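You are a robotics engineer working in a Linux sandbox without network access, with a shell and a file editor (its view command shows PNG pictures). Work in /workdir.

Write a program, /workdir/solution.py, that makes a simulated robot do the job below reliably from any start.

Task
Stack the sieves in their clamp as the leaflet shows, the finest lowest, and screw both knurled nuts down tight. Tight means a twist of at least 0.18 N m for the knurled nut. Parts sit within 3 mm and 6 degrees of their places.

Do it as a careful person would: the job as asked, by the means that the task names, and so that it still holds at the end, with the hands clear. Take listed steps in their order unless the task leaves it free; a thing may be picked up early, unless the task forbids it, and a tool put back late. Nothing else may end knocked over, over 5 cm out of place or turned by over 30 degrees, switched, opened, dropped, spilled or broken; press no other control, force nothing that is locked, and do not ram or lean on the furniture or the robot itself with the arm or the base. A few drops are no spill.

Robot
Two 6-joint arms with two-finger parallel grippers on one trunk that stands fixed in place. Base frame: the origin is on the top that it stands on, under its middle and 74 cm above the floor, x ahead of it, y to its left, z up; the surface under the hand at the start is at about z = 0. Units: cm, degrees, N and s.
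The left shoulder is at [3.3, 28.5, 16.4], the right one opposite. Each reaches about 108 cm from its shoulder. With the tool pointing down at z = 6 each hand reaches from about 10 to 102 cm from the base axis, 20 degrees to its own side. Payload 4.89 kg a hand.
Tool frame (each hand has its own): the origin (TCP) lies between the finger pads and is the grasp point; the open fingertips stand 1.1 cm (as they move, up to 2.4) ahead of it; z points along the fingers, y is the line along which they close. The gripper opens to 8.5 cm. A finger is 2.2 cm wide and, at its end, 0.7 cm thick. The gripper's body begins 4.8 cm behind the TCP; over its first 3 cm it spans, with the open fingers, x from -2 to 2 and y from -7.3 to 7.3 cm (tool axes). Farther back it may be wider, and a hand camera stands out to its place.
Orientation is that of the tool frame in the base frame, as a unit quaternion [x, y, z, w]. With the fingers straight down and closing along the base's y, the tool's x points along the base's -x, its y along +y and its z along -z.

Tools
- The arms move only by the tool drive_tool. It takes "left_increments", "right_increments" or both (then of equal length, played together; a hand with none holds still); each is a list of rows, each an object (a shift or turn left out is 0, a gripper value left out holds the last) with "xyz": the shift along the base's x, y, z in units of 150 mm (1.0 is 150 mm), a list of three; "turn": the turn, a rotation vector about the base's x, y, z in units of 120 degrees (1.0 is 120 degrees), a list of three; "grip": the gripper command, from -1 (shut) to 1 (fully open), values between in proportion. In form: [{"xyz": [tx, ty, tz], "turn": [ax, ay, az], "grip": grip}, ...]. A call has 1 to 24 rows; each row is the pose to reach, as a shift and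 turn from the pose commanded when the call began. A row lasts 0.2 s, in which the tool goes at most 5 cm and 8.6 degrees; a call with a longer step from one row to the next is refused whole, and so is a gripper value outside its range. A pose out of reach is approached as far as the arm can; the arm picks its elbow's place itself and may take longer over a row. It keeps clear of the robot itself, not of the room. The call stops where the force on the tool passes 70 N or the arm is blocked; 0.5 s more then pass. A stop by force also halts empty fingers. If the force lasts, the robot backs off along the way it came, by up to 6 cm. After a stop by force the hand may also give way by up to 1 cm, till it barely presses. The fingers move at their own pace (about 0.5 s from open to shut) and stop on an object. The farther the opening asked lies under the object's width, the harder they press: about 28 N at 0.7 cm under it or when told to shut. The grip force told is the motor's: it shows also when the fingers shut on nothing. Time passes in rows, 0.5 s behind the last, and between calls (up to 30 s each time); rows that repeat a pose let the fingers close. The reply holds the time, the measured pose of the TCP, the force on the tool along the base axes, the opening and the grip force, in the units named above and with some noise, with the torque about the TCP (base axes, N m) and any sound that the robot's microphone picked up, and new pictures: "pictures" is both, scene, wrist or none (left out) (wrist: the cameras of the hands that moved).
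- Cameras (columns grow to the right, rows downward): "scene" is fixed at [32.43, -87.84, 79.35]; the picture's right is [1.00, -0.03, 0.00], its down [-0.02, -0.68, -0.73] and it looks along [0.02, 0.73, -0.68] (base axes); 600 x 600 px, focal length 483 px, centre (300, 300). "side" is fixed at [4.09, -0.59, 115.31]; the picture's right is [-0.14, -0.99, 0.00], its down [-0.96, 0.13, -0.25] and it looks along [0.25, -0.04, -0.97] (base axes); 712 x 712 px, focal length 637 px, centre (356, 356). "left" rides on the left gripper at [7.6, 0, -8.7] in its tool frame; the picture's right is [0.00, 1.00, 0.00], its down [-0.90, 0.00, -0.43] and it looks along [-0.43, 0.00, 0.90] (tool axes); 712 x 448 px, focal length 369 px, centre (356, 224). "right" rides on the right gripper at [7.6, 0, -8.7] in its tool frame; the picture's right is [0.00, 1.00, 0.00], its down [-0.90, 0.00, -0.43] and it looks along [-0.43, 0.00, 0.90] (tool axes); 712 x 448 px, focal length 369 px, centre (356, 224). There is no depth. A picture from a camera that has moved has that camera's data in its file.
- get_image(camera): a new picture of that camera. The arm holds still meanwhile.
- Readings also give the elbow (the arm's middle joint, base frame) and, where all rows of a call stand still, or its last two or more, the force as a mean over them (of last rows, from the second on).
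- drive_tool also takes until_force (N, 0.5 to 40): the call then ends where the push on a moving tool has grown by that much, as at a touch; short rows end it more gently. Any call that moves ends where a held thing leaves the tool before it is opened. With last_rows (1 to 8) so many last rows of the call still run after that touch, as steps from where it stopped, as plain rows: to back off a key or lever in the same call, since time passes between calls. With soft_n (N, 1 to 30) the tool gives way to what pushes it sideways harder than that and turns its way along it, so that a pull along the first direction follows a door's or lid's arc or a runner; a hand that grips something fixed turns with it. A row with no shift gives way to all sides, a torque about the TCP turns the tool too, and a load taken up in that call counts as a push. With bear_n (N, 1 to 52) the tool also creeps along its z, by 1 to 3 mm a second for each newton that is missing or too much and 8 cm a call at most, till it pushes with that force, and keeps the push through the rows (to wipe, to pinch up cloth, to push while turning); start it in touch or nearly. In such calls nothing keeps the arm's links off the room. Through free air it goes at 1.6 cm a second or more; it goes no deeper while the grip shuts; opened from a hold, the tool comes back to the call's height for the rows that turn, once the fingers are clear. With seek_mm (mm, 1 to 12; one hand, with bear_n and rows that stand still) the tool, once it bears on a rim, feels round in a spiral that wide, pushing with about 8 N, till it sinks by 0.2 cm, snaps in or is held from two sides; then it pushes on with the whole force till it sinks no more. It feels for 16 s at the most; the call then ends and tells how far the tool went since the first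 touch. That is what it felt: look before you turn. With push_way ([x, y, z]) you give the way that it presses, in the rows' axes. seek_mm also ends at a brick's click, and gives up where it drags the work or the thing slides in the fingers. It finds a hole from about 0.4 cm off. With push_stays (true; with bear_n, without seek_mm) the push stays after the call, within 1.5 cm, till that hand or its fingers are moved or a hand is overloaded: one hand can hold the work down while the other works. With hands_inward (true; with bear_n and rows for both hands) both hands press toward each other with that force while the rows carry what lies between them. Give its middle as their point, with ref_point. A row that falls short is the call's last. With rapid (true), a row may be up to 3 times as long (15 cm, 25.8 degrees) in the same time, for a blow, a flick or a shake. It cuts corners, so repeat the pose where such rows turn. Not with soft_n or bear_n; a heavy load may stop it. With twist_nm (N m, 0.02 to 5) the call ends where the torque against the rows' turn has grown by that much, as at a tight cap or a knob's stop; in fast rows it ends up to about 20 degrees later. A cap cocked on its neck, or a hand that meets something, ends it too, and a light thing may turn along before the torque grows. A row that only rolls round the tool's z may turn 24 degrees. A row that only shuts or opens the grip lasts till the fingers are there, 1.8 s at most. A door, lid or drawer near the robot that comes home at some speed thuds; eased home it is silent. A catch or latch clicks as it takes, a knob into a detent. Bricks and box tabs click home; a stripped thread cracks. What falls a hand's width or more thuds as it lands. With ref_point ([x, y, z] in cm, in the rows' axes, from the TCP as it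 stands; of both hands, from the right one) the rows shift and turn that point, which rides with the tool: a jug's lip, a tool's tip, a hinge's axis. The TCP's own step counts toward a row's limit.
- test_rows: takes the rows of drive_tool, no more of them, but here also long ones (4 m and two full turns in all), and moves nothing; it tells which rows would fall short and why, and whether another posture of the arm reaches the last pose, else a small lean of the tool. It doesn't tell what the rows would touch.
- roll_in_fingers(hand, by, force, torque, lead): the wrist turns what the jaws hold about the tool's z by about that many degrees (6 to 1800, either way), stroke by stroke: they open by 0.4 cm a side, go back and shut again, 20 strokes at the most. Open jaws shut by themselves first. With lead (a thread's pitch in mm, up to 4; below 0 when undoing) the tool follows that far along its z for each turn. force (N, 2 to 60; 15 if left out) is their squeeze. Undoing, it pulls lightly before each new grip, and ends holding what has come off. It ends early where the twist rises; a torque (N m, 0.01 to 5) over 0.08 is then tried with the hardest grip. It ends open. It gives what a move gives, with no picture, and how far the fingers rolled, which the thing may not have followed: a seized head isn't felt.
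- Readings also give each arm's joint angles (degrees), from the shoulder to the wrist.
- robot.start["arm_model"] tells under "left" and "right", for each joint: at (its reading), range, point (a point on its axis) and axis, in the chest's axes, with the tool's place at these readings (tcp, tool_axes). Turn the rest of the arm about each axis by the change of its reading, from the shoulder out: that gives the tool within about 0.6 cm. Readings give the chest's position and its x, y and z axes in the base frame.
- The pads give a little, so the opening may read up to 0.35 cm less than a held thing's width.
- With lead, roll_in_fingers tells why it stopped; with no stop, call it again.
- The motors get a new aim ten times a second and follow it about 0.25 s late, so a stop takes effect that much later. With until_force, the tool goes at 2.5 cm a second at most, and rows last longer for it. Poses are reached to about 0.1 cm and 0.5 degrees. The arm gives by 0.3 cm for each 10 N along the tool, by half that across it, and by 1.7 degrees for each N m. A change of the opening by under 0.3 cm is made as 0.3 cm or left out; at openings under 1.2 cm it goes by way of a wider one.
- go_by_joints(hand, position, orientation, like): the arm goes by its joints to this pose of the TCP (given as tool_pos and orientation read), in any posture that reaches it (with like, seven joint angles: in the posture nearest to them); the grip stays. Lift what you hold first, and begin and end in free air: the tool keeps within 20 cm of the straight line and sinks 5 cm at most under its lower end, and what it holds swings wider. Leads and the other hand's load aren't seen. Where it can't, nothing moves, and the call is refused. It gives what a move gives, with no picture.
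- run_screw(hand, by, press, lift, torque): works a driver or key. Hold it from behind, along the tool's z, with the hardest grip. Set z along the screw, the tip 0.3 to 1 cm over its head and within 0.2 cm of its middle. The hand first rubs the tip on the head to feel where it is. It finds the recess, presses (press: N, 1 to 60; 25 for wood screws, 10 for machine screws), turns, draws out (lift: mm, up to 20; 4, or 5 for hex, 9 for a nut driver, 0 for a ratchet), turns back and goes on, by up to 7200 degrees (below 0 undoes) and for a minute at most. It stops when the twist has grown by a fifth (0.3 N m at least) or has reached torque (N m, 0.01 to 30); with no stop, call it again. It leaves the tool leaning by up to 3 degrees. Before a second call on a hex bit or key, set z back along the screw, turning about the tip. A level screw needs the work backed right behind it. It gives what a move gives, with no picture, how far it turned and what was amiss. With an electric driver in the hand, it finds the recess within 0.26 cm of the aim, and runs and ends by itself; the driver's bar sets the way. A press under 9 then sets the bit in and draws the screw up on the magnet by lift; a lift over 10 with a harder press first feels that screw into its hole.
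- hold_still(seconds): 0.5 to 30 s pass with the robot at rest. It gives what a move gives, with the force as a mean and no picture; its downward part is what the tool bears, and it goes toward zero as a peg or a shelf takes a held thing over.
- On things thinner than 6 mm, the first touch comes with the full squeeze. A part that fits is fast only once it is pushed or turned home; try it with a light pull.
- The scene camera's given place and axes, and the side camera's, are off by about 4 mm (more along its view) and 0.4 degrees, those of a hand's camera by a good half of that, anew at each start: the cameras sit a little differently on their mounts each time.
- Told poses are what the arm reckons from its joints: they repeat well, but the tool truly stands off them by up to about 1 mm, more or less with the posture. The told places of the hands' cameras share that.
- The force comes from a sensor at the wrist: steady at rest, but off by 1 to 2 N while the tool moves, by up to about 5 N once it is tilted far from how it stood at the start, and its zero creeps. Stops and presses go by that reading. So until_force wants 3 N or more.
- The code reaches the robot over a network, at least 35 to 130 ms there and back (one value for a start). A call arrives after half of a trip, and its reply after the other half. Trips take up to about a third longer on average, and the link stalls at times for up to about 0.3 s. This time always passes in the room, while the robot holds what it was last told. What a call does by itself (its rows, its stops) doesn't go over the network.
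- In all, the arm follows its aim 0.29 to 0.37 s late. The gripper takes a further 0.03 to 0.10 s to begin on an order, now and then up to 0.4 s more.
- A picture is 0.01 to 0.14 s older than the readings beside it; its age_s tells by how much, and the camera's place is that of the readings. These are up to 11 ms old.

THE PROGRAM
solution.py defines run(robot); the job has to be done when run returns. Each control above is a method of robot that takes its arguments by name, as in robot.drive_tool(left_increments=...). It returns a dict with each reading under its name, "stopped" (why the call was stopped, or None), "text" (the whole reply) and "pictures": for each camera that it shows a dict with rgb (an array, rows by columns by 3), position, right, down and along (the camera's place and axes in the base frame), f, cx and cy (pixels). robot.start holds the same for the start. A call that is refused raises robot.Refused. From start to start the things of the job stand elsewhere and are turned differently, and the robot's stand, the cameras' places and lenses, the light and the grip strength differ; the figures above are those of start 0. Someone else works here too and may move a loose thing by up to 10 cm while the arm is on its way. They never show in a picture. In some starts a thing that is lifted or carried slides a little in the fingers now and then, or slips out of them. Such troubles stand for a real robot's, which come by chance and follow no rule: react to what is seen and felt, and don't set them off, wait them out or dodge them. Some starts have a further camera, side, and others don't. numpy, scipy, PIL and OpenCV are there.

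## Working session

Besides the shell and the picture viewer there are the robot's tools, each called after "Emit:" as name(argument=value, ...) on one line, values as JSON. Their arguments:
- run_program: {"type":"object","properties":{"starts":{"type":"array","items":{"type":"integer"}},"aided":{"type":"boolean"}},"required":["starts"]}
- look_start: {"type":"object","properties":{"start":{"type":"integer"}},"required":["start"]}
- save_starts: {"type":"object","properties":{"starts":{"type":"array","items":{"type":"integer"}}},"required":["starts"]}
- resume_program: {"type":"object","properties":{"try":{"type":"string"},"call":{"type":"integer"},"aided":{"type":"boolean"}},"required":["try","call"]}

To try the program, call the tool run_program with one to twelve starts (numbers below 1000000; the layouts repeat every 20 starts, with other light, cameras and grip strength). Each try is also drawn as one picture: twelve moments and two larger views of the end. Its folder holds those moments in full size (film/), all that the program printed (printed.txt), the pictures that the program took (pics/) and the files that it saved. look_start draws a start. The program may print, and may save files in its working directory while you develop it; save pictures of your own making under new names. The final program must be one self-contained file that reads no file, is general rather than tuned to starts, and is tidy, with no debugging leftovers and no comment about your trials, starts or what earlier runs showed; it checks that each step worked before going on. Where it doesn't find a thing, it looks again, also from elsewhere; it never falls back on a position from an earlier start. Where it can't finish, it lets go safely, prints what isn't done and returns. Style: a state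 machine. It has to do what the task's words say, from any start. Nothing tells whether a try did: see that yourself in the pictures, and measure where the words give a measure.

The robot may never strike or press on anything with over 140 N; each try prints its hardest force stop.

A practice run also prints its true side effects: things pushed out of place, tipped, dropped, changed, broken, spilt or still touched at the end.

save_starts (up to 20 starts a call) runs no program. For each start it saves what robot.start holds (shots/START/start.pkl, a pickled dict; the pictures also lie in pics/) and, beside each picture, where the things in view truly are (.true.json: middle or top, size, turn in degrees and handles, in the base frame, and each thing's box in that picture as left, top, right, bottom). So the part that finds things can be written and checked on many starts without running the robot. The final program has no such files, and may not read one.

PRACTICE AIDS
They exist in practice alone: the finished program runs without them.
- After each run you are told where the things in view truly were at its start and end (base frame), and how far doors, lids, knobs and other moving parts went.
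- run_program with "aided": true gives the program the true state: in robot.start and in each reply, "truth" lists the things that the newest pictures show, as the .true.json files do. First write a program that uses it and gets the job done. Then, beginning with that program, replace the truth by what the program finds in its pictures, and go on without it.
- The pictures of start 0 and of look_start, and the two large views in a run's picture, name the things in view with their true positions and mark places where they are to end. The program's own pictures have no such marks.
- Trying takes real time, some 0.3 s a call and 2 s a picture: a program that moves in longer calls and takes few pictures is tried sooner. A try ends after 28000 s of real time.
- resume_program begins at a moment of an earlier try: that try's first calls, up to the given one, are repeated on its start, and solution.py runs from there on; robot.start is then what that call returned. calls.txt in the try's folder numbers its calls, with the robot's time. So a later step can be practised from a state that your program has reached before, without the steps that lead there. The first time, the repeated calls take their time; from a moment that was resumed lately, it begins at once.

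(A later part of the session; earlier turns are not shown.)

Emit:
run_program(starts=[42,43,44,45,46,47,50,52,55,56,58,59], aided=true)

```text
start 42: the program ran to its end; ended at 906 s after 352 calls; force stops 0; side effects: none; picture: runs/018_start42/film.png
truly, at the start (base frame, cm): sieve clamp middle [24.6, -9.7, 11.9], turned -115.0 degrees; collecting pan middle [18.1, 6.9, 1.3], turned -89.0 degrees; purple sieve middle [44.3, -26.2, 1.3], turned -140.0 degrees; blue sieve middle [42.4, 17.6, 1.3], turned -99.0 degrees; teal sieve middle [37.9, -41.0, 1.3], turned -88.0 degrees; green sieve middle [19.4, 15.8, 1.3], turned -72.0 degrees; yellow sieve middle [18.3, -26.0, 1.3], turned -94.0 degrees; orange sieve middle [30.9, 14.8, 1.3], turned -99.0 degrees; red sieve middle [25.5, -35.8, 1.3], turned -64.0 degrees; sieve lid middle [20.1, 27.9, 1.2], turned -87.0 degrees; clamp bar middle [43.3, -3.3, 0.7], turned -125.0 degrees; thick washer middle [28.3, 5.3, 0.5], turned -82.0 degrees; thick washer middle [28.8, -27.4, 0.5], turned -101.0 degrees; knurled nut middle [42.7, -18.6, 0.8], turned 141.0 degrees; knurled nut middle [46.1, -36.8, 0.8], turned -168.0 degrees; leaflet middle [62.8, -16.2, 13.3], turned -87.0 degrees
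truly, at the end (base frame, cm): sieve clamp middle [24.6, -9.8, 11.9], turned -115.0 degrees; collecting pan middle [24.6, -9.8, 3.2], turned -120.0 degrees; purple sieve middle [24.6, -9.8, 5.2], turned -114.0 degrees; blue sieve middle [24.7, -9.8, 7.2], turned -116.0 degrees; teal sieve middle [24.7, -9.7, 9.2], turned -115.0 degrees; green sieve middle [24.7, -9.7, 11.2], turned -116.0 degrees; yellow sieve middle [24.7, -9.7, 13.2], turned -114.0 degrees; orange sieve middle [24.7, -9.6, 15.2], turned -116.0 degrees; red sieve middle [24.8, -9.6, 17.2], turned -116.0 degrees; sieve lid middle [24.7, -9.6, 19.1], turned -93.0 degrees; clamp bar middle [24.6, -9.8, 21.1], turned -115.0 degrees; thick washer middle [27.6, -3.5, 22.3], turned -106.0 degrees; thick washer middle [21.7, -16.1, 22.3], turned -39.0 degrees; knurled nut middle [27.5, -3.5, 23.6], turned 119.0 degrees; knurled nut middle [21.6, -16.1, 23.6], turned 173.0 degrees
done: the sieves are stacked and both nuts are tight
206 MB real 1726 s, sim 905 s, 352 calls

start 43: the program ran to its end; ended at 1989 s after 513 calls; force stops 0; side effects: none; picture: runs/018_start43/film.png
truly, at the start (base frame, cm): sieve clamp middle [26.5, -14.5, 11.9], turned -126.0 degrees; collecting pan middle [21.4, 1.1, 1.3], turned -78.0 degrees; purple sieve middle [39.3, -39.7, 1.3], turned -96.0 degrees; blue sieve middle [36.1, 22.0, 1.3], turned -103.0 degrees; teal sieve middle [35.2, -52.8, 1.3], turned -68.0 degrees; green sieve middle [22.1, 13.5, 1.3], turned -102.0 degrees; yellow sieve middle [24.2, -30.7, 1.3], turned -68.0 degrees; orange sieve middle [35.1, 8.9, 1.3], turned -92.0 degrees; red sieve middle [29.7, -41.3, 1.3], turned -99.0 degrees; sieve lid middle [13.3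, 19.6, 1.2], turned -129.0 degrees; clamp bar middle [43.2, 3.6, 0.7], turned -96.0 degrees; thick washer middle [29.0, -0.9, 0.5], turned -77.0 degrees; thick washer middle [35.3, -30.2, 0.5], turned -65.0 degrees; knurled nut middle [42.0, -29.2, 0.8], turned 177.0 degrees; knurled nut middle [52.3, -33.1, 0.8], turned -164.0 degrees; leaflet middle [61.9, -5.5, 13.3], turned -90.0 degrees
truly, at the end (base frame, cm): sieve clamp middle [25.9, -15.0, 11.9], turned -128.0 degrees; collecting pan middle [25.9, -15.0, 3.2], turned -141.0 degrees; purple sieve middle [25.9, -15.0, 5.2], turned -126.0 degrees; blue sieve middle [26.0, -15.0, 7.2], turned -128.0 degrees; teal sieve middle [26.0, -14.9, 9.2], turned -127.0 degrees; green sieve middle [26.0, -14.9, 11.2], turned -127.0 degrees; yellow sieve middle [26.0, -15.0, 13.2], turned -127.0 degrees; orange sieve middle [26.0, -14.9, 15.2], turned -129.0 degrees; red sieve middle [26.0, -14.9, 17.2], turned -127.0 degrees; sieve lid middle [26.1, -14.9, 19.1], turned -162.0 degrees; clamp bar middle [26.0, -15.0, 21.1], turned -128.0 degrees; thick washer middle [30.2, -9.6, 22.3], turned -44.0 degrees; thick washer middle [21.7, -20.6, 22.3], turned -78.0 degrees; knurled nut middle [42.0, -29.2, 0.8], turned 177.0 degrees; knurled nut middle [21.7, -20.6, 23.6], turned 160.0 degrees
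EXIT guard
208 MB real 4599 s, sim 1988 s, 513 calls

start 44: the program ran to its end; ended at 935 s after 374 calls; force stops 0; side effects: none; picture: runs/018_start44/film.png
truly, at the start (base frame, cm): sieve clamp middle [24.5, 0.6, 11.9], turned -94.0 degrees; collecting pan middle [36.5, 8.3, 1.3], turned -86.0 degrees; purple sieve middle [39.7, -24.6, 1.3], turned -112.0 degrees; blue sieve middle [28.7, 33.7, 1.3], turned -111.0 degrees; teal sieve middle [37.0, -35.7, 1.3], turned -65.0 degrees; green sieve middle [12.6, 19.0, 1.3], turned -67.0 degrees; yellow sieve middle [24.1, -16.9, 1.3], turned -91.0 degrees; orange sieve middle [23.6, 23.8, 1.3], turned -102.0 degrees; red sieve middle [17.2, -27.8, 1.3], turned -86.0 degrees; sieve lid middle [14.8, 29.4, 1.2], turned -108.0 degrees; clamp bar middle [44.5, 14.3, 0.7], turned -83.0 degrees; thick washer middle [23.0, 16.1, 0.5], turned -109.0 degrees; thick washer middle [40.5, -7.3, 0.5], turned -118.0 degrees; knurled nut middle [47.5, -12.3, 0.8], turned -165.0 degrees; knurled nut middle [39.5, -16.8, 0.8], turned -168.0 degrees; leaflet middle [63.1, 3.6, 13.3], turned -89.0 degrees
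truly, at the end (base frame, cm): sieve clamp middle [24.5, 0.6, 11.9], turned -94.0 degrees; collecting pan middle [24.5, 0.5, 3.2], turned -109.0 degrees; purple sieve middle [24.5, 0.6, 5.2], turned -92.0 degrees; blue sieve middle [24.5, 0.6, 7.2], turned -92.0 degrees; teal sieve middle [24.5, 0.6, 9.2], turned -93.0 degrees; green sieve middle [24.5, 0.6, 11.2], turned -95.0 degrees; yellow sieve middle [24.5, 0.6, 13.2], turned -93.0 degrees; orange sieve middle [24.5, 0.6, 15.2], turned -94.0 degrees; red sieve middle [24.4, 0.6, 17.2], turned -93.0 degrees; sieve lid middle [24.5, 0.5, 19.1], turned -112.0 degrees; clamp bar middle [24.5, 0.6, 21.1], turned -93.0 degrees; thick washer middle [24.9, 7.6, 22.3], turned -81.0 degrees; thick washer middle [24.1, -6.4, 22.3], turned -75.0 degrees; knurled nut middle [24.9, 7.6, 23.6], turned 171.0 degrees; knurled nut middle [24.0, -6.4, 23.6], turned 173.0 degrees
setback: the right arm was stopped: stopped in row 3 (right hand): the held thing left the tool; the commanded pose is now the measured one
done: the sieves are stacked and both nuts are tight
206 MB real 1838 s, sim 934 s, 374 calls

start 45: the program ran to its end; ended at 998 s after 372 calls; force stops 0; side effects: none; picture: runs/018_start45/film.png
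truly, at the start (base frame, cm): sieve clamp middle [28.4, -1.4, 11.9], turned -94.0 degrees; collecting pan middle [14.7, 15.3, 1.3], turned -110.0 degrees; purple sieve middle [33.3, -29.9, 1.3], turned -89.0 degrees; blue sieve middle [34.8, 35.0, 1.3], turned -113.0 degrees; teal sieve middle [24.4, -35.1, 1.3], turned -69.0 degrees; green sieve middle [24.7, 29.0, 1.3], turned -80.0 degrees; yellow sieve middle [15.3, -16.4, 1.3], turned -76.0 degrees; orange sieve middle [33.2, 25.7, 1.3], turned -70.0 degrees; red sieve middle [16.0, -24.4, 1.3], turned -87.0 degrees; sieve lid middle [14.7, 24.3, 1.2], turned -79.0 degrees; clamp bar middle [39.6, 12.3, 0.7], turned -90.0 degrees; thick washer middle [26.0, 17.3, 0.5], turned -102.0 degrees; thick washer middle [30.7, -18.8, 0.5], turned -55.0 degrees; knurled nut middle [37.8, -9.2, 0.8], turned -179.0 degrees; knurled nut middle [49.7, -17.2, 0.8], turned 179.0 degrees; leaflet middle [58.9, 9.9, 13.3], turned -80.0 degrees
truly, at the end (base frame, cm): sieve clamp middle [28.4, -1.4, 11.9], turned -94.0 degrees; collecting pan middle [28.4, -1.4, 3.2], turned -149.0 degrees; purple sieve middle [28.4, -1.4, 5.2], turned -93.0 degrees; blue sieve middle [28.4, -1.5, 7.2], turned -94.0 degrees; teal sieve middle [28.4, -1.5, 9.2], turned -94.0 degrees; green sieve middle [28.4, -1.5, 11.2], turned -95.0 degrees; yellow sieve middle [28.4, -1.5, 13.2], turned -95.0 degrees; orange sieve middle [28.4, -1.5, 15.2], turned -96.0 degrees; red sieve middle [28.4, -1.5, 17.2], turned -96.0 degrees; sieve lid middle [28.4, -1.5, 19.1], turned -61.0 degrees; clamp bar middle [28.5, -1.4, 21.1], turned -94.0 degrees; thick washer middle [29.0, 5.6, 22.3], turned -142.0 degrees; thick washer middle [27.9, -8.4,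 22.3], turned -16.0 degrees; knurled nut middle [28.9, 5.6, 23.6], turned -170.0 degrees; knurled nut middle [27.8, -8.4, 23.6], turned -166.0 degrees
done: the sieves are stacked and both nuts are tight
207 MB real 2206 s, sim 997 s, 372 calls

start 46: the program ran to its end; ended at 1008 s after 367 calls; force stops 0; side effects: none; picture: runs/018_start46/film.png
truly, at the start (base frame, cm): sieve clamp middle [26.8, -10.8, 11.9], turned -96.0 degrees; collecting pan middle [19.3, 5.8, 1.3], turned -118.0 degrees; purple sieve middle [41.3, -35.8, 1.3], turned -140.0 degrees; blue sieve middle [39.2, 27.3, 1.3], turned -102.0 degrees; teal sieve middle [31.0, -48.7, 1.3], turned -92.0 degrees; green sieve middle [23.6, 15.0, 1.3], turned -99.0 degrees; yellow sieve middle [12.0, -17.1, 1.3], turned -51.0 degrees; orange sieve middle [33.8, 12.2, 1.3], turned -100.0 degrees; red sieve middle [13.9, -27.9, 1.3], turned -75.0 degrees; sieve lid middle [14.0, 20.2, 1.2], turned -96.0 degrees; clamp bar middle [42.5, 6.8, 0.7], turned -76.0 degrees; thick washer middle [38.2, -7.6, 0.5], turned -123.0 degrees; thick washer middle [28.6, -26.7, 0.5], turned -123.0 degrees; knurled nut middle [42.4, -20.5, 0.8], turned 159.0 degrees; knurled nut middle [48.3, -27.0, 0.8], turned 163.0 degrees; leaflet middle [60.7, 0.1, 13.3], turned -86.0 degrees
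truly, at the end (base frame, cm): sieve clamp middle [26.8, -10.8, 11.9], turned -97.0 degrees; collecting pan middle [26.8, -10.9, 3.2], turned -159.0 degrees; purple sieve middle [26.8, -10.9, 5.2], turned -96.0 degrees; blue sieve middle [26.8, -10.8, 7.2], turned -97.0 degrees; teal sieve middle [26.9, -10.8, 9.2], turned -97.0 degrees; green sieve middle [26.9, -10.8, 11.2], turned -97.0 degrees; yellow sieve middle [26.9, -10.8, 13.2], turned -96.0 degrees; orange sieve middle [26.9, -10.8, 15.2], turned -96.0 degrees; red sieve middle [26.9, -10.8, 17.2], turned -97.0 degrees; sieve lid middle [26.9, -10.8, 19.1], turned -122.0 degrees; clamp bar middle [26.9, -10.8, 21.1], turned -97.0 degrees; thick washer middle [27.7, -3.9, 22.3], turned -125.0 degrees; thick washer middle [26.1, -17.8, 22.3], turned -100.0 degrees; knurled nut middle [27.6, -3.9, 23.6], turned 138.0 degrees; knurled nut middle [26.0, -17.8, 23.6], turned 126.0 degrees
done: the sieves are stacked and both nuts are tight
208 MB real 2069 s, sim 1008 s, 367 calls

start 47: the program ran to its end; ended at 876 s after 346 calls; force stops 0; side effects: none; picture: runs/018_start47/film.png
truly, at the start (base frame, cm): sieve clamp middle [27.4, -9.9, 11.9], turned -80.0 degrees; collecting pan middle [15.3, 1.8, 1.3], turned -64.0 degrees; purple sieve middle [40.2, -36.7, 1.3], turned -120.0 degrees; blue sieve middle [33.1, 25.3, 1.3], turned -79.0 degrees; teal sieve middle [31.9, -48.6, 1.3], turned -94.0 degrees; green sieve middle [24.6, 7.8, 1.3], turned -102.0 degrees; yellow sieve middle [17.7, -25.6, 1.3], turned -51.0 degrees; orange sieve middle [32.7, 14.7, 1.3], turned -81.0 degrees; red sieve middle [28.0, -38.0, 1.3], turned -67.0 degrees; sieve lid middle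 [23.7, 22.4, 1.2], turned -85.0 degrees; clamp bar middle [43.5, 14.0, 0.7], turned -110.0 degrees; thick washer middle [37.2, -0.6, 0.5], turned -105.0 degrees; thick washer middle [33.6, -26.7, 0.5], turned -83.0 degrees; knurled nut middle [45.9, -25.8, 0.8], turned -171.0 degrees; knurled nut middle [38.8, -25.4, 0.8], turned 172.0 degrees; leaflet middle [63.0, 1.9, 13.3], turned -98.0 degrees
truly, at the end (base frame, cm): sieve clamp middle [27.4, -9.9, 11.9], turned -80.0 degrees; collecting pan middle [27.4, -9.9, 3.2], turned 26.0 degrees; purple sieve middle [27.4, -9.8, 5.2], turned -80.0 degrees; blue sieve middle [27.4, -9.8, 7.2], turned -81.0 degrees; teal sieve middle [27.5, -9.8, 9.2], turned -81.0 degrees; green sieve middle [27.5, -9.8, 11.2], turned -81.0 degrees; yellow sieve middle [27.5, -9.8, 13.2], turned -80.0 degrees; orange sieve middle [27.5, -9.8, 15.2], turned -82.0 degrees; red sieve middle [27.5, -9.8, 17.2], turned -82.0 degrees; sieve lid middle [27.5, -9.8, 19.1], turned -125.0 degrees; clamp bar middle [27.5, -9.9, 21.1], turned -80.0 degrees; thick washer middle [26.3, -2.9, 22.3], turned -135.0 degrees; thick washer middle [28.6, -16.8, 22.3], turned -59.0 degrees; knurled nut middle [28.6, -16.8, 23.6], turned -170.0 degrees; knurled nut middle [26.3, -3.0, 23.6], turned 150.0 degrees
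done: the sieves are stacked and both nuts are tight
206 MB real 1768 s, sim 876 s, 346 calls

start 50: the program ran to its end; ended at 905 s after 332 calls; force stops 0; side effects: none; picture: runs/018_start50/film.png
truly, at the start (base frame, cm): sieve clamp middle [28.6, -19.5, 11.9], turned -71.0 degrees; collecting pan middle [27.4, -3.9, 1.3], turned -86.0 degrees; purple sieve middle [33.9, -49.1, 1.3], turned -109.0 degrees; blue sieve middle [29.2, 18.6, 1.3], turned -98.0 degrees; teal sieve middle [14.9, -54.3, 1.3], turned -102.0 degrees; green sieve middle [15.8, 5.3, 1.3], turned -81.0 degrees; yellow sieve middle [21.0, -34.5, 1.3], turned -90.0 degrees; orange sieve middle [34.3, 6.5, 1.3], turned -86.0 degrees; red sieve middle [18.7, -44.4, 1.3], turned -68.0 degrees; sieve lid middle [20.8, 15.0, 1.2], turned -112.0 degrees; clamp bar middle [44.0, 1.4, 0.7], turned -93.0 degrees; thick washer middle [40.9, -14.6, 0.5], turned -72.0 degrees; thick washer middle [36.6, -35.0, 0.5], turned -101.0 degrees; knurled nut middle [41.3, -34.3, 0.8], turned 176.0 degrees; knurled nut middle [43.6, -47.9, 0.8], turned 161.0 degrees; leaflet middle [61.5, -17.6, 13.3], turned -93.0 degrees
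truly, at the end (base frame, cm): sieve clamp middle [28.5, -19.6, 11.9], turned -72.0 degrees; collecting pan middle [28.5, -19.5, 3.2], turned -92.0 degrees; purple sieve middle [28.6, -19.5, 5.2], turned -72.0 degrees; blue sieve middle [28.6, -19.5, 7.2], turned -71.0 degrees; teal sieve middle [28.6, -19.5, 9.2], turned -72.0 degrees; green sieve middle [28.6, -19.4, 11.2], turned -72.0 degrees; yellow sieve middle [28.6, -19.5, 13.2], turned -72.0 degrees; orange sieve middle [28.6, -19.5, 15.2], turned -71.0 degrees; red sieve middle [28.6, -19.5, 17.2], turned -72.0 degrees; sieve lid middle [28.7, -19.5, 19.1], turned -153.0 degrees; clamp bar middle [28.6, -19.6, 21.1], turned -71.0 degrees; thick washer middle [26.4, -12.9, 22.3], turned -114.0 degrees; thick washer middle [30.7, -26.2, 22.3], turned -113.0 degrees; knurled nut middle [26.3, -12.9, 23.6], turned 160.0 degrees; knurled nut middle [30.7, -26.2, 23.6], turned 142.0 degrees
done: the sieves are stacked and both nuts are tight
208 MB real 1830 s, sim 904 s, 332 calls

start 52: the program ran to its end; ended at 916 s after 360 calls; force stops 0; side effects: none; picture: runs/018_start52/film.png
truly, at the start (base frame, cm): sieve clamp middle [26.0, 0.1, 11.9], turned -89.0 degrees; collecting pan middle [15.5, 16.2, 1.3], turned -110.0 degrees; purple sieve middle [34.7, -25.2, 1.3], turned -142.0 degrees; blue sieve middle [35.5, 35.0, 1.3], turned -83.0 degrees; teal sieve middle [29.0, -35.4, 1.3], turned -100.0 degrees; green sieve middle [24.6, 24.7, 1.3], turned -95.0 degrees; yellow sieve middle [13.9, -15.6, 1.3], turned -65.0 degrees; orange sieve middle [34.6, 24.8, 1.3], turned -102.0 degrees; red sieve middle [21.5, -24.9, 1.3], turned -82.0 degrees; sieve lid middle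 [18.1, 34.4, 1.2], turned -100.0 degrees; clamp bar middle [42.1, 19.2, 0.7], turned -85.0 degrees; thick washer middle [28.4, 13.2, 0.5], turned -85.0 degrees; thick washer middle [30.0, -15.1, 0.5], turned -108.0 degrees; knurled nut middle [37.6, -17.3, 0.8], turned 172.0 degrees; knurled nut middle [43.0, -17.4, 0.8], turned 151.0 degrees; leaflet middle [61.7, -6.0, 13.3], turned -79.0 degrees
truly, at the end (base frame, cm): sieve clamp middle [26.0, 0.0, 11.9], turned -89.0 degrees; collecting pan middle [26.0, 0.1, 3.2], turned -148.0 degrees; purple sieve middle [26.0, 0.1, 5.2], turned -88.0 degrees; blue sieve middle [26.0, 0.0, 7.2], turned -89.0 degrees; teal sieve middle [26.0, 0.1, 9.2], turned -90.0 degrees; green sieve middle [26.0, 0.1, 11.2], turned -90.0 degrees; yellow sieve middle [26.0, 0.1, 13.2], turned -88.0 degrees; orange sieve middle [26.0, 0.1, 15.2], turned -90.0 degrees; red sieve middle [26.1, 0.1, 17.2], turned -89.0 degrees; sieve lid middle [26.1, 0.1, 19.1], turned -108.0 degrees; clamp bar middle [26.1, 0.1, 21.1], turned -89.0 degrees; thick washer middle [26.0, 7.1, 22.3], turned -70.0 degrees; thick washer middle [26.1, -7.0, 22.3], turned -67.0 degrees; knurled nut middle [25.9, 7.0, 23.6], turned 141.0 degrees; knurled nut middle [26.1, -7.0, 23.6], turned 167.0 degrees
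done: the sieves are stacked and both nuts are tight
206 MB real 1752 s, sim 916 s, 360 calls

start 55: the program ran to its end; ended at 1185 s after 579 calls; force stops 0; side effects: sieve nut0 on the floor; picture: runs/018_start55/film.png
truly, at the start (base frame, cm): sieve clamp middle [28.8, -0.2, 11.9], turned -116.0 degrees; collecting pan middle [15.6, 15.1, 1.3], turned -83.0 degrees; purple sieve middle [34.1, -27.8, 1.3], turned -129.0 degrees; blue sieve middle [40.3, 36.0, 1.3], turned -145.0 degrees; teal sieve middle [27.0, -37.8, 1.3], turned -73.0 degrees; green sieve middle [22.0, 25.6, 1.3], turned -87.0 degrees; yellow sieve middle [14.0, -8.3, 1.3], turned -93.0 degrees; orange sieve middle [30.4, 24.5, 1.3], turned -84.0 degrees; red sieve middle [21.8, -17.1, 1.3], turned -31.0 degrees; sieve lid middle [24.2, 33.9, 1.2], turned -123.0 degrees; clamp bar middle [42.7, 21.0, 0.7], turned -92.0 degrees; thick washer middle [31.7, 16.0, 0.5], turned -126.0 degrees; thick washer middle [35.0, -18.9, 0.5], turned -77.0 degrees; knurled nut middle [42.0, -10.1, 0.8], turned -161.0 degrees; knurled nut middle [42.1, -20.6, 0.8], turned -154.0 degrees; leaflet middle [59.6, 6.3, 13.3], turned -80.0 degrees
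truly, at the end (base frame, cm): sieve clamp middle [28.7, -0.3, 11.9], turned -116.0 degrees; collecting pan middle [28.7, -0.3, 3.2], turned -141.0 degrees; purple sieve middle [28.8, -0.3, 5.2], turned -114.0 degrees; blue sieve middle [28.8, -0.3, 7.2], turned -114.0 degrees; teal sieve middle [28.8, -0.3, 9.2], turned -116.0 degrees; green sieve middle [28.8, -0.3, 11.2], turned -117.0 degrees; yellow sieve middle [28.8, -0.2, 13.2], turned -116.0 degrees; orange sieve middle [28.8, -0.2, 15.2], turned -116.0 degrees; red sieve middle [28.8, -0.3, 17.2], turned -115.0 degrees; sieve lid middle [28.9, -0.3, 19.1], turned -140.0 degrees; clamp bar middle [28.8, -0.3, 21.1], turned -116.0 degrees; thick washer middle [31.8, 6.0, 22.3], turned -159.0 degrees; thick washer middle [25.8, -6.7, 22.3], turned -35.0 degrees; knurled nut middle [-312.7, 165.9, -72.5], turned 2.0 degrees; knurled nut middle [25.7, -6.6, 23.6], turned -140.0 degrees
setback: the nut does not come down tight
setback: the nut does not come down tight
stopped: no nut stands in view and within reach; not done: nut
206 MB real 2025 s, sim 1185 s, 579 calls

start 56: the program ran to its end; ended at 951 s after 357 calls; force stops 0; side effects: none; picture: runs/018_start56/film.png
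truly, at the start (base frame, cm): sieve clamp middle [26.3, -10.0, 11.9], turned -76.0 degrees; collecting pan middle [12.4, -0.4, 1.3], turned -71.0 degrees; purple sieve middle [35.5, -35.6, 1.3], turned -129.0 degrees; blue sieve middle [30.3, 23.9, 1.3], turned -87.0 degrees; teal sieve middle [28.2, -45.1, 1.3], turned -94.0 degrees; green sieve middle [22.5, 12.2, 1.3], turned -102.0 degrees; yellow sieve middle [26.2, -26.0, 1.3], turned -87.0 degrees; orange sieve middle [42.5, 15.4, 1.3], turned -67.0 degrees; red sieve middle [13.4, -27.6, 1.3], turned -29.0 degrees; sieve lid middle [16.4, 23.2, 1.2], turned -60.0 degrees; clamp bar middle [45.8, 1.4, 0.7], turned -104.0 degrees; thick washer middle [34.7, 10.6, 0.5], turned -107.0 degrees; thick washer middle [37.6, -26.7, 0.5], turned -77.0 degrees; knurled nut middle [44.0, -22.3, 0.8], turned -174.0 degrees; knurled nut middle [43.1, -32.3, 0.8], turned 146.0 degrees; leaflet middle [63.6, -3.1, 13.3], turned -95.0 degrees
truly, at the end (base frame, cm): sieve clamp middle [26.3, -10.0, 11.9], turned -76.0 degrees; collecting pan middle [26.3, -10.0, 3.2], turned -166.0 degrees; purple sieve middle [26.4, -9.9, 5.2], turned -74.0 degrees; blue sieve middle [26.4, -9.9, 7.2], turned -77.0 degrees; teal sieve middle [26.4, -10.0, 9.2], turned -75.0 degrees; green sieve middle [26.4, -10.0, 11.2], turned -76.0 degrees; yellow sieve middle [26.4, -10.0, 13.2], turned -76.0 degrees; orange sieve middle [26.4, -10.0, 15.2], turned -77.0 degrees; red sieve middle [26.4, -10.0, 17.2], turned -77.0 degrees; sieve lid middle [26.4, -10.0, 19.1], turned -80.0 degrees; clamp bar middle [26.3, -10.0, 21.1], turned -76.0 degrees; thick washer middle [24.6, -3.2, 22.3], turned -151.0 degrees; thick washer middle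 [28.1, -16.8, 22.3], turned -83.0 degrees; knurled nut middle [24.6, -3.2, 23.6], turned -159.0 degrees; knurled nut middle [28.0, -16.8, 23.6], turned 142.0 degrees
done: the sieves are stacked and both nuts are tight
206 MB real 1835 s, sim 951 s, 357 calls

start 58: the program ran to its end; ended at 1006 s after 409 calls; force stops 0; side effects: none; picture: runs/018_start58/film.png
truly, at the start (base frame, cm): sieve clamp middle [28.8, -10.0, 11.9], turned -84.0 degrees; collecting pan middle [15.1, -2.4, 1.3], turned -83.0 degrees; purple sieve middle [35.4, -32.9, 1.3], turned -126.0 degrees; blue sieve middle [45.0, 19.9, 1.3], turned -97.0 degrees; teal sieve middle [25.2, -47.9, 1.3], turned -73.0 degrees; green sieve middle [20.6, 9.4, 1.3], turned -92.0 degrees; yellow sieve middle [13.0, -24.5, 1.3], turned -110.0 degrees; orange sieve middle [30.1, 19.0, 1.3], turned -94.0 degrees; red sieve middle [25.1, -29.4, 1.3], turned -94.0 degrees; sieve lid middle [14.1, 19.3, 1.2], turned -100.0 degrees; clamp bar middle [41.3, 3.6, 0.7], turned -100.0 degrees; thick washer middle [35.0, 3.1, 0.5], turned -84.0 degrees; thick washer middle [38.4, -20.2, 0.5], turned -80.0 degrees; knurled nut middle [39.7, -25.8, 0.8], turned 177.0 degrees; knurled nut middle [43.7, -33.5, 0.8], turned 161.0 degrees; leaflet middle [60.9, -22.3, 13.3], turned -102.0 degrees
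truly, at the end (base frame, cm): sieve clamp middle [28.7, -10.0, 11.9], turned -84.0 degrees; collecting pan middle [28.7, -10.0, 3.2], turned -83.0 degrees; purple sieve middle [28.7, -10.0, 5.2], turned -83.0 degrees; blue sieve middle [28.7, -10.0, 7.2], turned -84.0 degrees; teal sieve middle [28.8, -10.0, 9.2], turned -85.0 degrees; green sieve middle [28.8, -10.0, 11.2], turned -84.0 degrees; yellow sieve middle [28.8, -10.0, 13.2], turned -84.0 degrees; orange sieve middle [28.8, -10.0, 15.2], turned -86.0 degrees; red sieve middle [28.8, -10.0, 17.2], turned -84.0 degrees; sieve lid middle [28.9, -10.0, 19.1], turned -124.0 degrees; clamp bar middle [28.8, -10.1, 21.1], turned -84.0 degrees; thick washer middle [28.0, -3.1, 22.3], turned -49.0 degrees; thick washer middle [29.5, -17.0, 22.3], turned -5.0 degrees; knurled nut middle [28.0, -3.1, 23.6], turned 156.0 degrees; knurled nut middle [29.4, -17.0, 23.6], turned -130.0 degrees
setback: the left arm has no free way
setback: the left arm has no free way
setback: the left arm has no free way
setback: the right arm was stopped: stopped in row 10 (right hand): the held thing left the tool; the commanded pose is now the measured one
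done: the sieves are stacked and both nuts are tight
207 MB real 1941 s, sim 1006 s, 409 calls

start 59: the program ran to its end; ended at 886 s after 360 calls; force stops 0; side effects: none; picture: runs/018_start59/film.png
truly, at the start (base frame, cm): sieve clamp middle [23.6, -0.3, 11.9], turned -71.0 degrees; collecting pan middle [25.8, 16.4, 1.3], turned -88.0 degrees; purple sieve middle [33.7, -25.4, 1.3], turned -92.0 degrees; blue sieve middle [40.7, 35.0, 1.3], turned -106.0 degrees; teal sieve middle [26.3, -36.6, 1.3], turned -69.0 degrees; green sieve middle [15.1, 19.9, 1.3], turned -83.0 degrees; yellow sieve middle [22.6, -16.3, 1.3], turned -83.0 degrees; orange sieve middle [24.4, 27.6, 1.3], turned -34.0 degrees; red sieve middle [11.2, -24.1, 1.3], turned -58.0 degrees; sieve lid middle [15.4, 32.2, 1.2], turned -72.0 degrees; clamp bar middle [44.8, 11.7, 0.7], turned -75.0 degrees; thick washer middle [36.5, 12.8, 0.5], turned -121.0 degrees; thick washer middle [30.0, -14.7, 0.5], turned -57.0 degrees; knurled nut middle [42.8, -6.2, 0.8], turned -173.0 degrees; knurled nut middle [44.5, -13.2, 0.8], turned -163.0 degrees; leaflet middle [65.5, -9.7, 13.3], turned -90.0 degrees
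truly, at the end (base frame, cm): sieve clamp middle [23.6, -0.3, 11.9], turned -71.0 degrees; collecting pan middle [23.6, -0.3, 3.2], turned -119.0 degrees; purple sieve middle [23.6, -0.3, 5.2], turned -71.0 degrees; blue sieve middle [23.6, -0.3, 7.2], turned -71.0 degrees; teal sieve middle [23.6, -0.3, 9.2], turned -71.0 degrees; green sieve middle [23.6, -0.3, 11.2], turned -72.0 degrees; yellow sieve middle [23.7, -0.3, 13.2], turned -70.0 degrees; orange sieve middle [23.7, -0.3, 15.2], turned -71.0 degrees; red sieve middle [23.7, -0.3, 17.2], turned -71.0 degrees; sieve lid middle [23.7, -0.4, 19.1], turned -58.0 degrees; clamp bar middle [23.6, -0.3, 21.1], turned -71.0 degrees; thick washer middle [21.3, 6.4, 22.3], turned -166.0 degrees; thick washer middle [25.8, -6.9, 22.3], turned -14.0 degrees; knurled nut middle [21.3, 6.3, 23.6], turned -150.0 degrees; knurled nut middle [25.8, -6.9, 23.6], turned -148.0 degrees
done: the sieves are stacked and both nuts are tight
206 MB real 1861 s, sim 886 s, 360 calls
```

```bash
cd /workdir; grep -n "FIT_ON_STUD nut" -A70 runs/018_start43/trace.txt | cut -c1-200 | head -90; echo; grep -n "FIT_ON_STUD nut" -A12 runs/018_start55/trace.txt | cut -c1-200 | head -70
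```

```text
197:[289 507s] FIT_ON_STUD nut 
198-[291 509s]    measure [-0.02  0.01  2.7 ] tilt -0.5 a None
199-[291 509s]    stud_tip 7.0 [-0.16 -0.13  0.  ]
200-[294 515s]    measure [-0.04  0.01  2.7 ] tilt -0.5 a None
201-[294 515s]    underside nut 0.72 at [ 22.39 -20.18  26.21  24.01  -0.74] stop True
202-[294 515s] SCREW nut 
203-[296 581s]    nut z 23.28 f0.94
204-[298 644s]    nut z 22.96 f0.91
205-[299 678s]    stop: the twist at the wrist rose to the torque asked for
206-[300 680s]    nut z 22.73 f0.67
207-[300 680s] INSPECT nut 
208-[301 681s]    part_at_seat nut [-0.32 -0.19  0.05] lean1.1 f1.00
209-[301 681s] REGRASP nut 
210-[304 687s]    measure [ 0.01 -0.01  2.67] tilt -0.2 a None
211-[305 688s] SCREW nut 
212-[306 700s]    stop: the twist at the wrist rose to the torque asked for
213-[307 702s]    nut z 22.84 f0.97
214-[307 702s] INSPECT nut 
215-[308 703s]    part_at_seat nut [-0.34 -0.18  0.05] lean1.2 f0.98
216-[308 703s] REGRASP nut 
217-[311 709s]    measure [ 0.01 -0.01  2.77] tilt -0.3 a None
218-[312 711s] SCREW nut 
219-[313 767s]    stop: the twist at the wrist rose to the torque asked for
220-[314 768s]    nut z 22.78 f0.92
221-[314 768s] INSPECT nut 
222-[315 770s]    part_at_seat nut [-0.35 -0.26  0.05] lean1.3 f0.92
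223-[315 770s] REGRASP nut 
224-[318 776s]    measure [-0.02 -0.    2.7 ] tilt -0.2 a None
225-[319 778s] SCREW nut 
226-[320 849s]    stop: the twist at the wrist rose to the torque asked for
227-[321 850s]    nut z 22.83 f0.92
228-[321 850s] INSPECT nut 
229-[322 852s]    part_at_seat nut [-0.46 -0.33  0.1 ] lean2.9 f0.91
230-[322 852s] REGRASP nut 
231-[325 858s]    measure [-0.03 -0.    2.71] tilt -0.0 a None
232-[326 859s] SCREW nut 
233-[327 872s]    stop: the twist at the wrist rose to the torque asked for
234-[328 873s]    nut z 22.88 f0.95
235-[328 873s] INSPECT nut 
236-[329 874s]    part_at_seat nut [-0.49 -0.18  0.11] lean4.7 f0.98
237-[329 874s] REGRASP nut 
238-[332 881s]    measure [0.02 0.   2.65] tilt 0.1 a None
239-[333 882s] SCREW nut 
240-[334 906s]    stop: the twist at the wrist rose to the torque asked for
241-[335 908s]    nut z 22.84 f0.95
242-[335 908s] INSPECT nut 
243-[336 909s]    part_at_seat nut [-0.51 -0.12  0.18] lean4.5 f0.97
244-[336 909s] REGRASP nut 
245-[339 917s]    measure [ 0.02 -0.01  2.86] tilt 0.2 a None
246-[340 918s] SCREW nut 
247-[341 932s]    stop: the twist at the wrist rose to the torque asked for
248-[342 933s]    nut z 22.88 f0.95
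249-[342 933s] INSPECT nut 
250-[343 934s]    part_at_seat nut [-0.45 -0.22  0.06] lean0.8 f0.98
251-[343 934s] REGRASP nut 
252-[346 941s]    measure [ 0.08 -0.01  2.81] tilt 0.4 a None
253-[347 942s] SCREW nut 
254-[348 955s]    stop: the twist at the wrist rose to the torque asked for
255-[349 956s]    nut z 22.84 f0.95
256-[349 956s] INSPECT nut 
257-[350 957s]    part_at_seat nut [-0.49 -0.25  0.08] lean1.1 f0.95
258-[350 957s] REGRASP nut 
259-[353 964s]    measure [0.01 0.   2.75] tilt -0.3 a None
260-[354 965s] SCREW nut 
261-[355 991s]    stop: the twist at the wrist rose to the torque asked for
262-[356 992s]    nut z 22.83 f0.97
263-[356 992s] INSPECT nut 
264-[357 993s]    part_at_seat nut [-0.46 -0.33  0.06] lean1.2 f0.92
265-[357 993s] REGRASP nut 
266-[360 1000s]    measure [ 0.06 -0.    2.64] tilt 0.3 a None
267-[361 1001s] SCREW nut 

196:[300 547s] FIT_ON_STUD nut 
197-[302 549s]    measure [0.03 0.03 2.71] tilt -0.1 a None
198-[302 549s]    stud_tip 7.0 [-0.13 -0.12  0.  ]
199-[305 555s]    measure [0.06 0.03 2.71] tilt -0.1 a None
200-[305 555s]    underside nut 0.77 at [25.72 -6.61 26.28 39.62 -0.18] stop True
201-[305 555s] SCREW nut 
202-[307 621s]    nut z 23.03 f0.38
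203-[309 685s]    nut z 22.76 f0.95
204-[310 720s]    stop: the twist at the wrist rose to the torque asked for
205-[311 721s]    nut z 22.73 f0.97
206-[311 721s] INSPECT nut 
207-[312 722s]    part_at_seat nut [-0.13 -0.12 -0.11] lean0.2 f0.94
208-[313 724s] APPROACH nut 
--
213:[322 739s] FIT_ON_STUD nut 
214-[324 741s]    measure [-0.   -0.01  2.75] tilt 0.3 a None
215-[324 741s]    stud_tip -7.0 None
216-[327 747s]    measure [ 0.01 -0.    2.75] tilt 0.3 a None
217-[327 747s]    underside nut 1.04 at [32.05  6.56 26.59 50.05  0.41] stop True
218-[330 753s]    measure [ 0.02 -0.    2.75] tilt 0.3 a None
219-[330 753s]    underside nut 1.05 at [31.9   6.52 26.6  49.54  0.21] stop True
220-[333 758s]    measure [ 0.02 -0.    2.75] tilt 0.3 a None
221-[333 758s]    underside nut 1.05 at [32.05  6.4  26.59 50.06  0.56] stop True
222-[336 764s]    measure [0.02 0.   2.75] tilt 0.3 a None
223-[336 764s]    underside nut 1.04 at [32.01  6.7  26.59 50.06  0.35] stop True
224-[339 770s]    measure [ 0.02 -0.    2.75] tilt 0.3 a None
225-[339 770s]    underside nut 1.03 at [32.13  6.49 26.58 49.65  0.31] stop True
--
314:[490 1040s] FIT_ON_STUD nut 
315-[492 1042s]    measure [-0.02 -0.    2.93] tilt 0.0 a None
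316-[492 1042s]    stud_tip -7.0 [-0.02  0.05  0.  ]
317-[495 1048s]    measure [-0.03 -0.01  2.93] tilt 0.0 a None
318-[495 1048s]    underside nut 0.84 at [ 31.83   6.04  26.57 -35.64   0.11] stop True
319-[495 1048s] SCREW nut 
320-[496 1069s]    stop: the grip shut on nothing
321-[497 1070s]    nut z 22.85 f0.24
322-[498 1073s]    stop: the jaws are shut, and hold nothing
323-[499 1074s]    nut z 22.84 f0.19
324-[500 1076s]    stop: the jaws are shut, and hold nothing
325-[501 1077s]    nut z 22.85 f0.24
326-[502 1080s]    stop: the jaws are shut, and hold nothing
```

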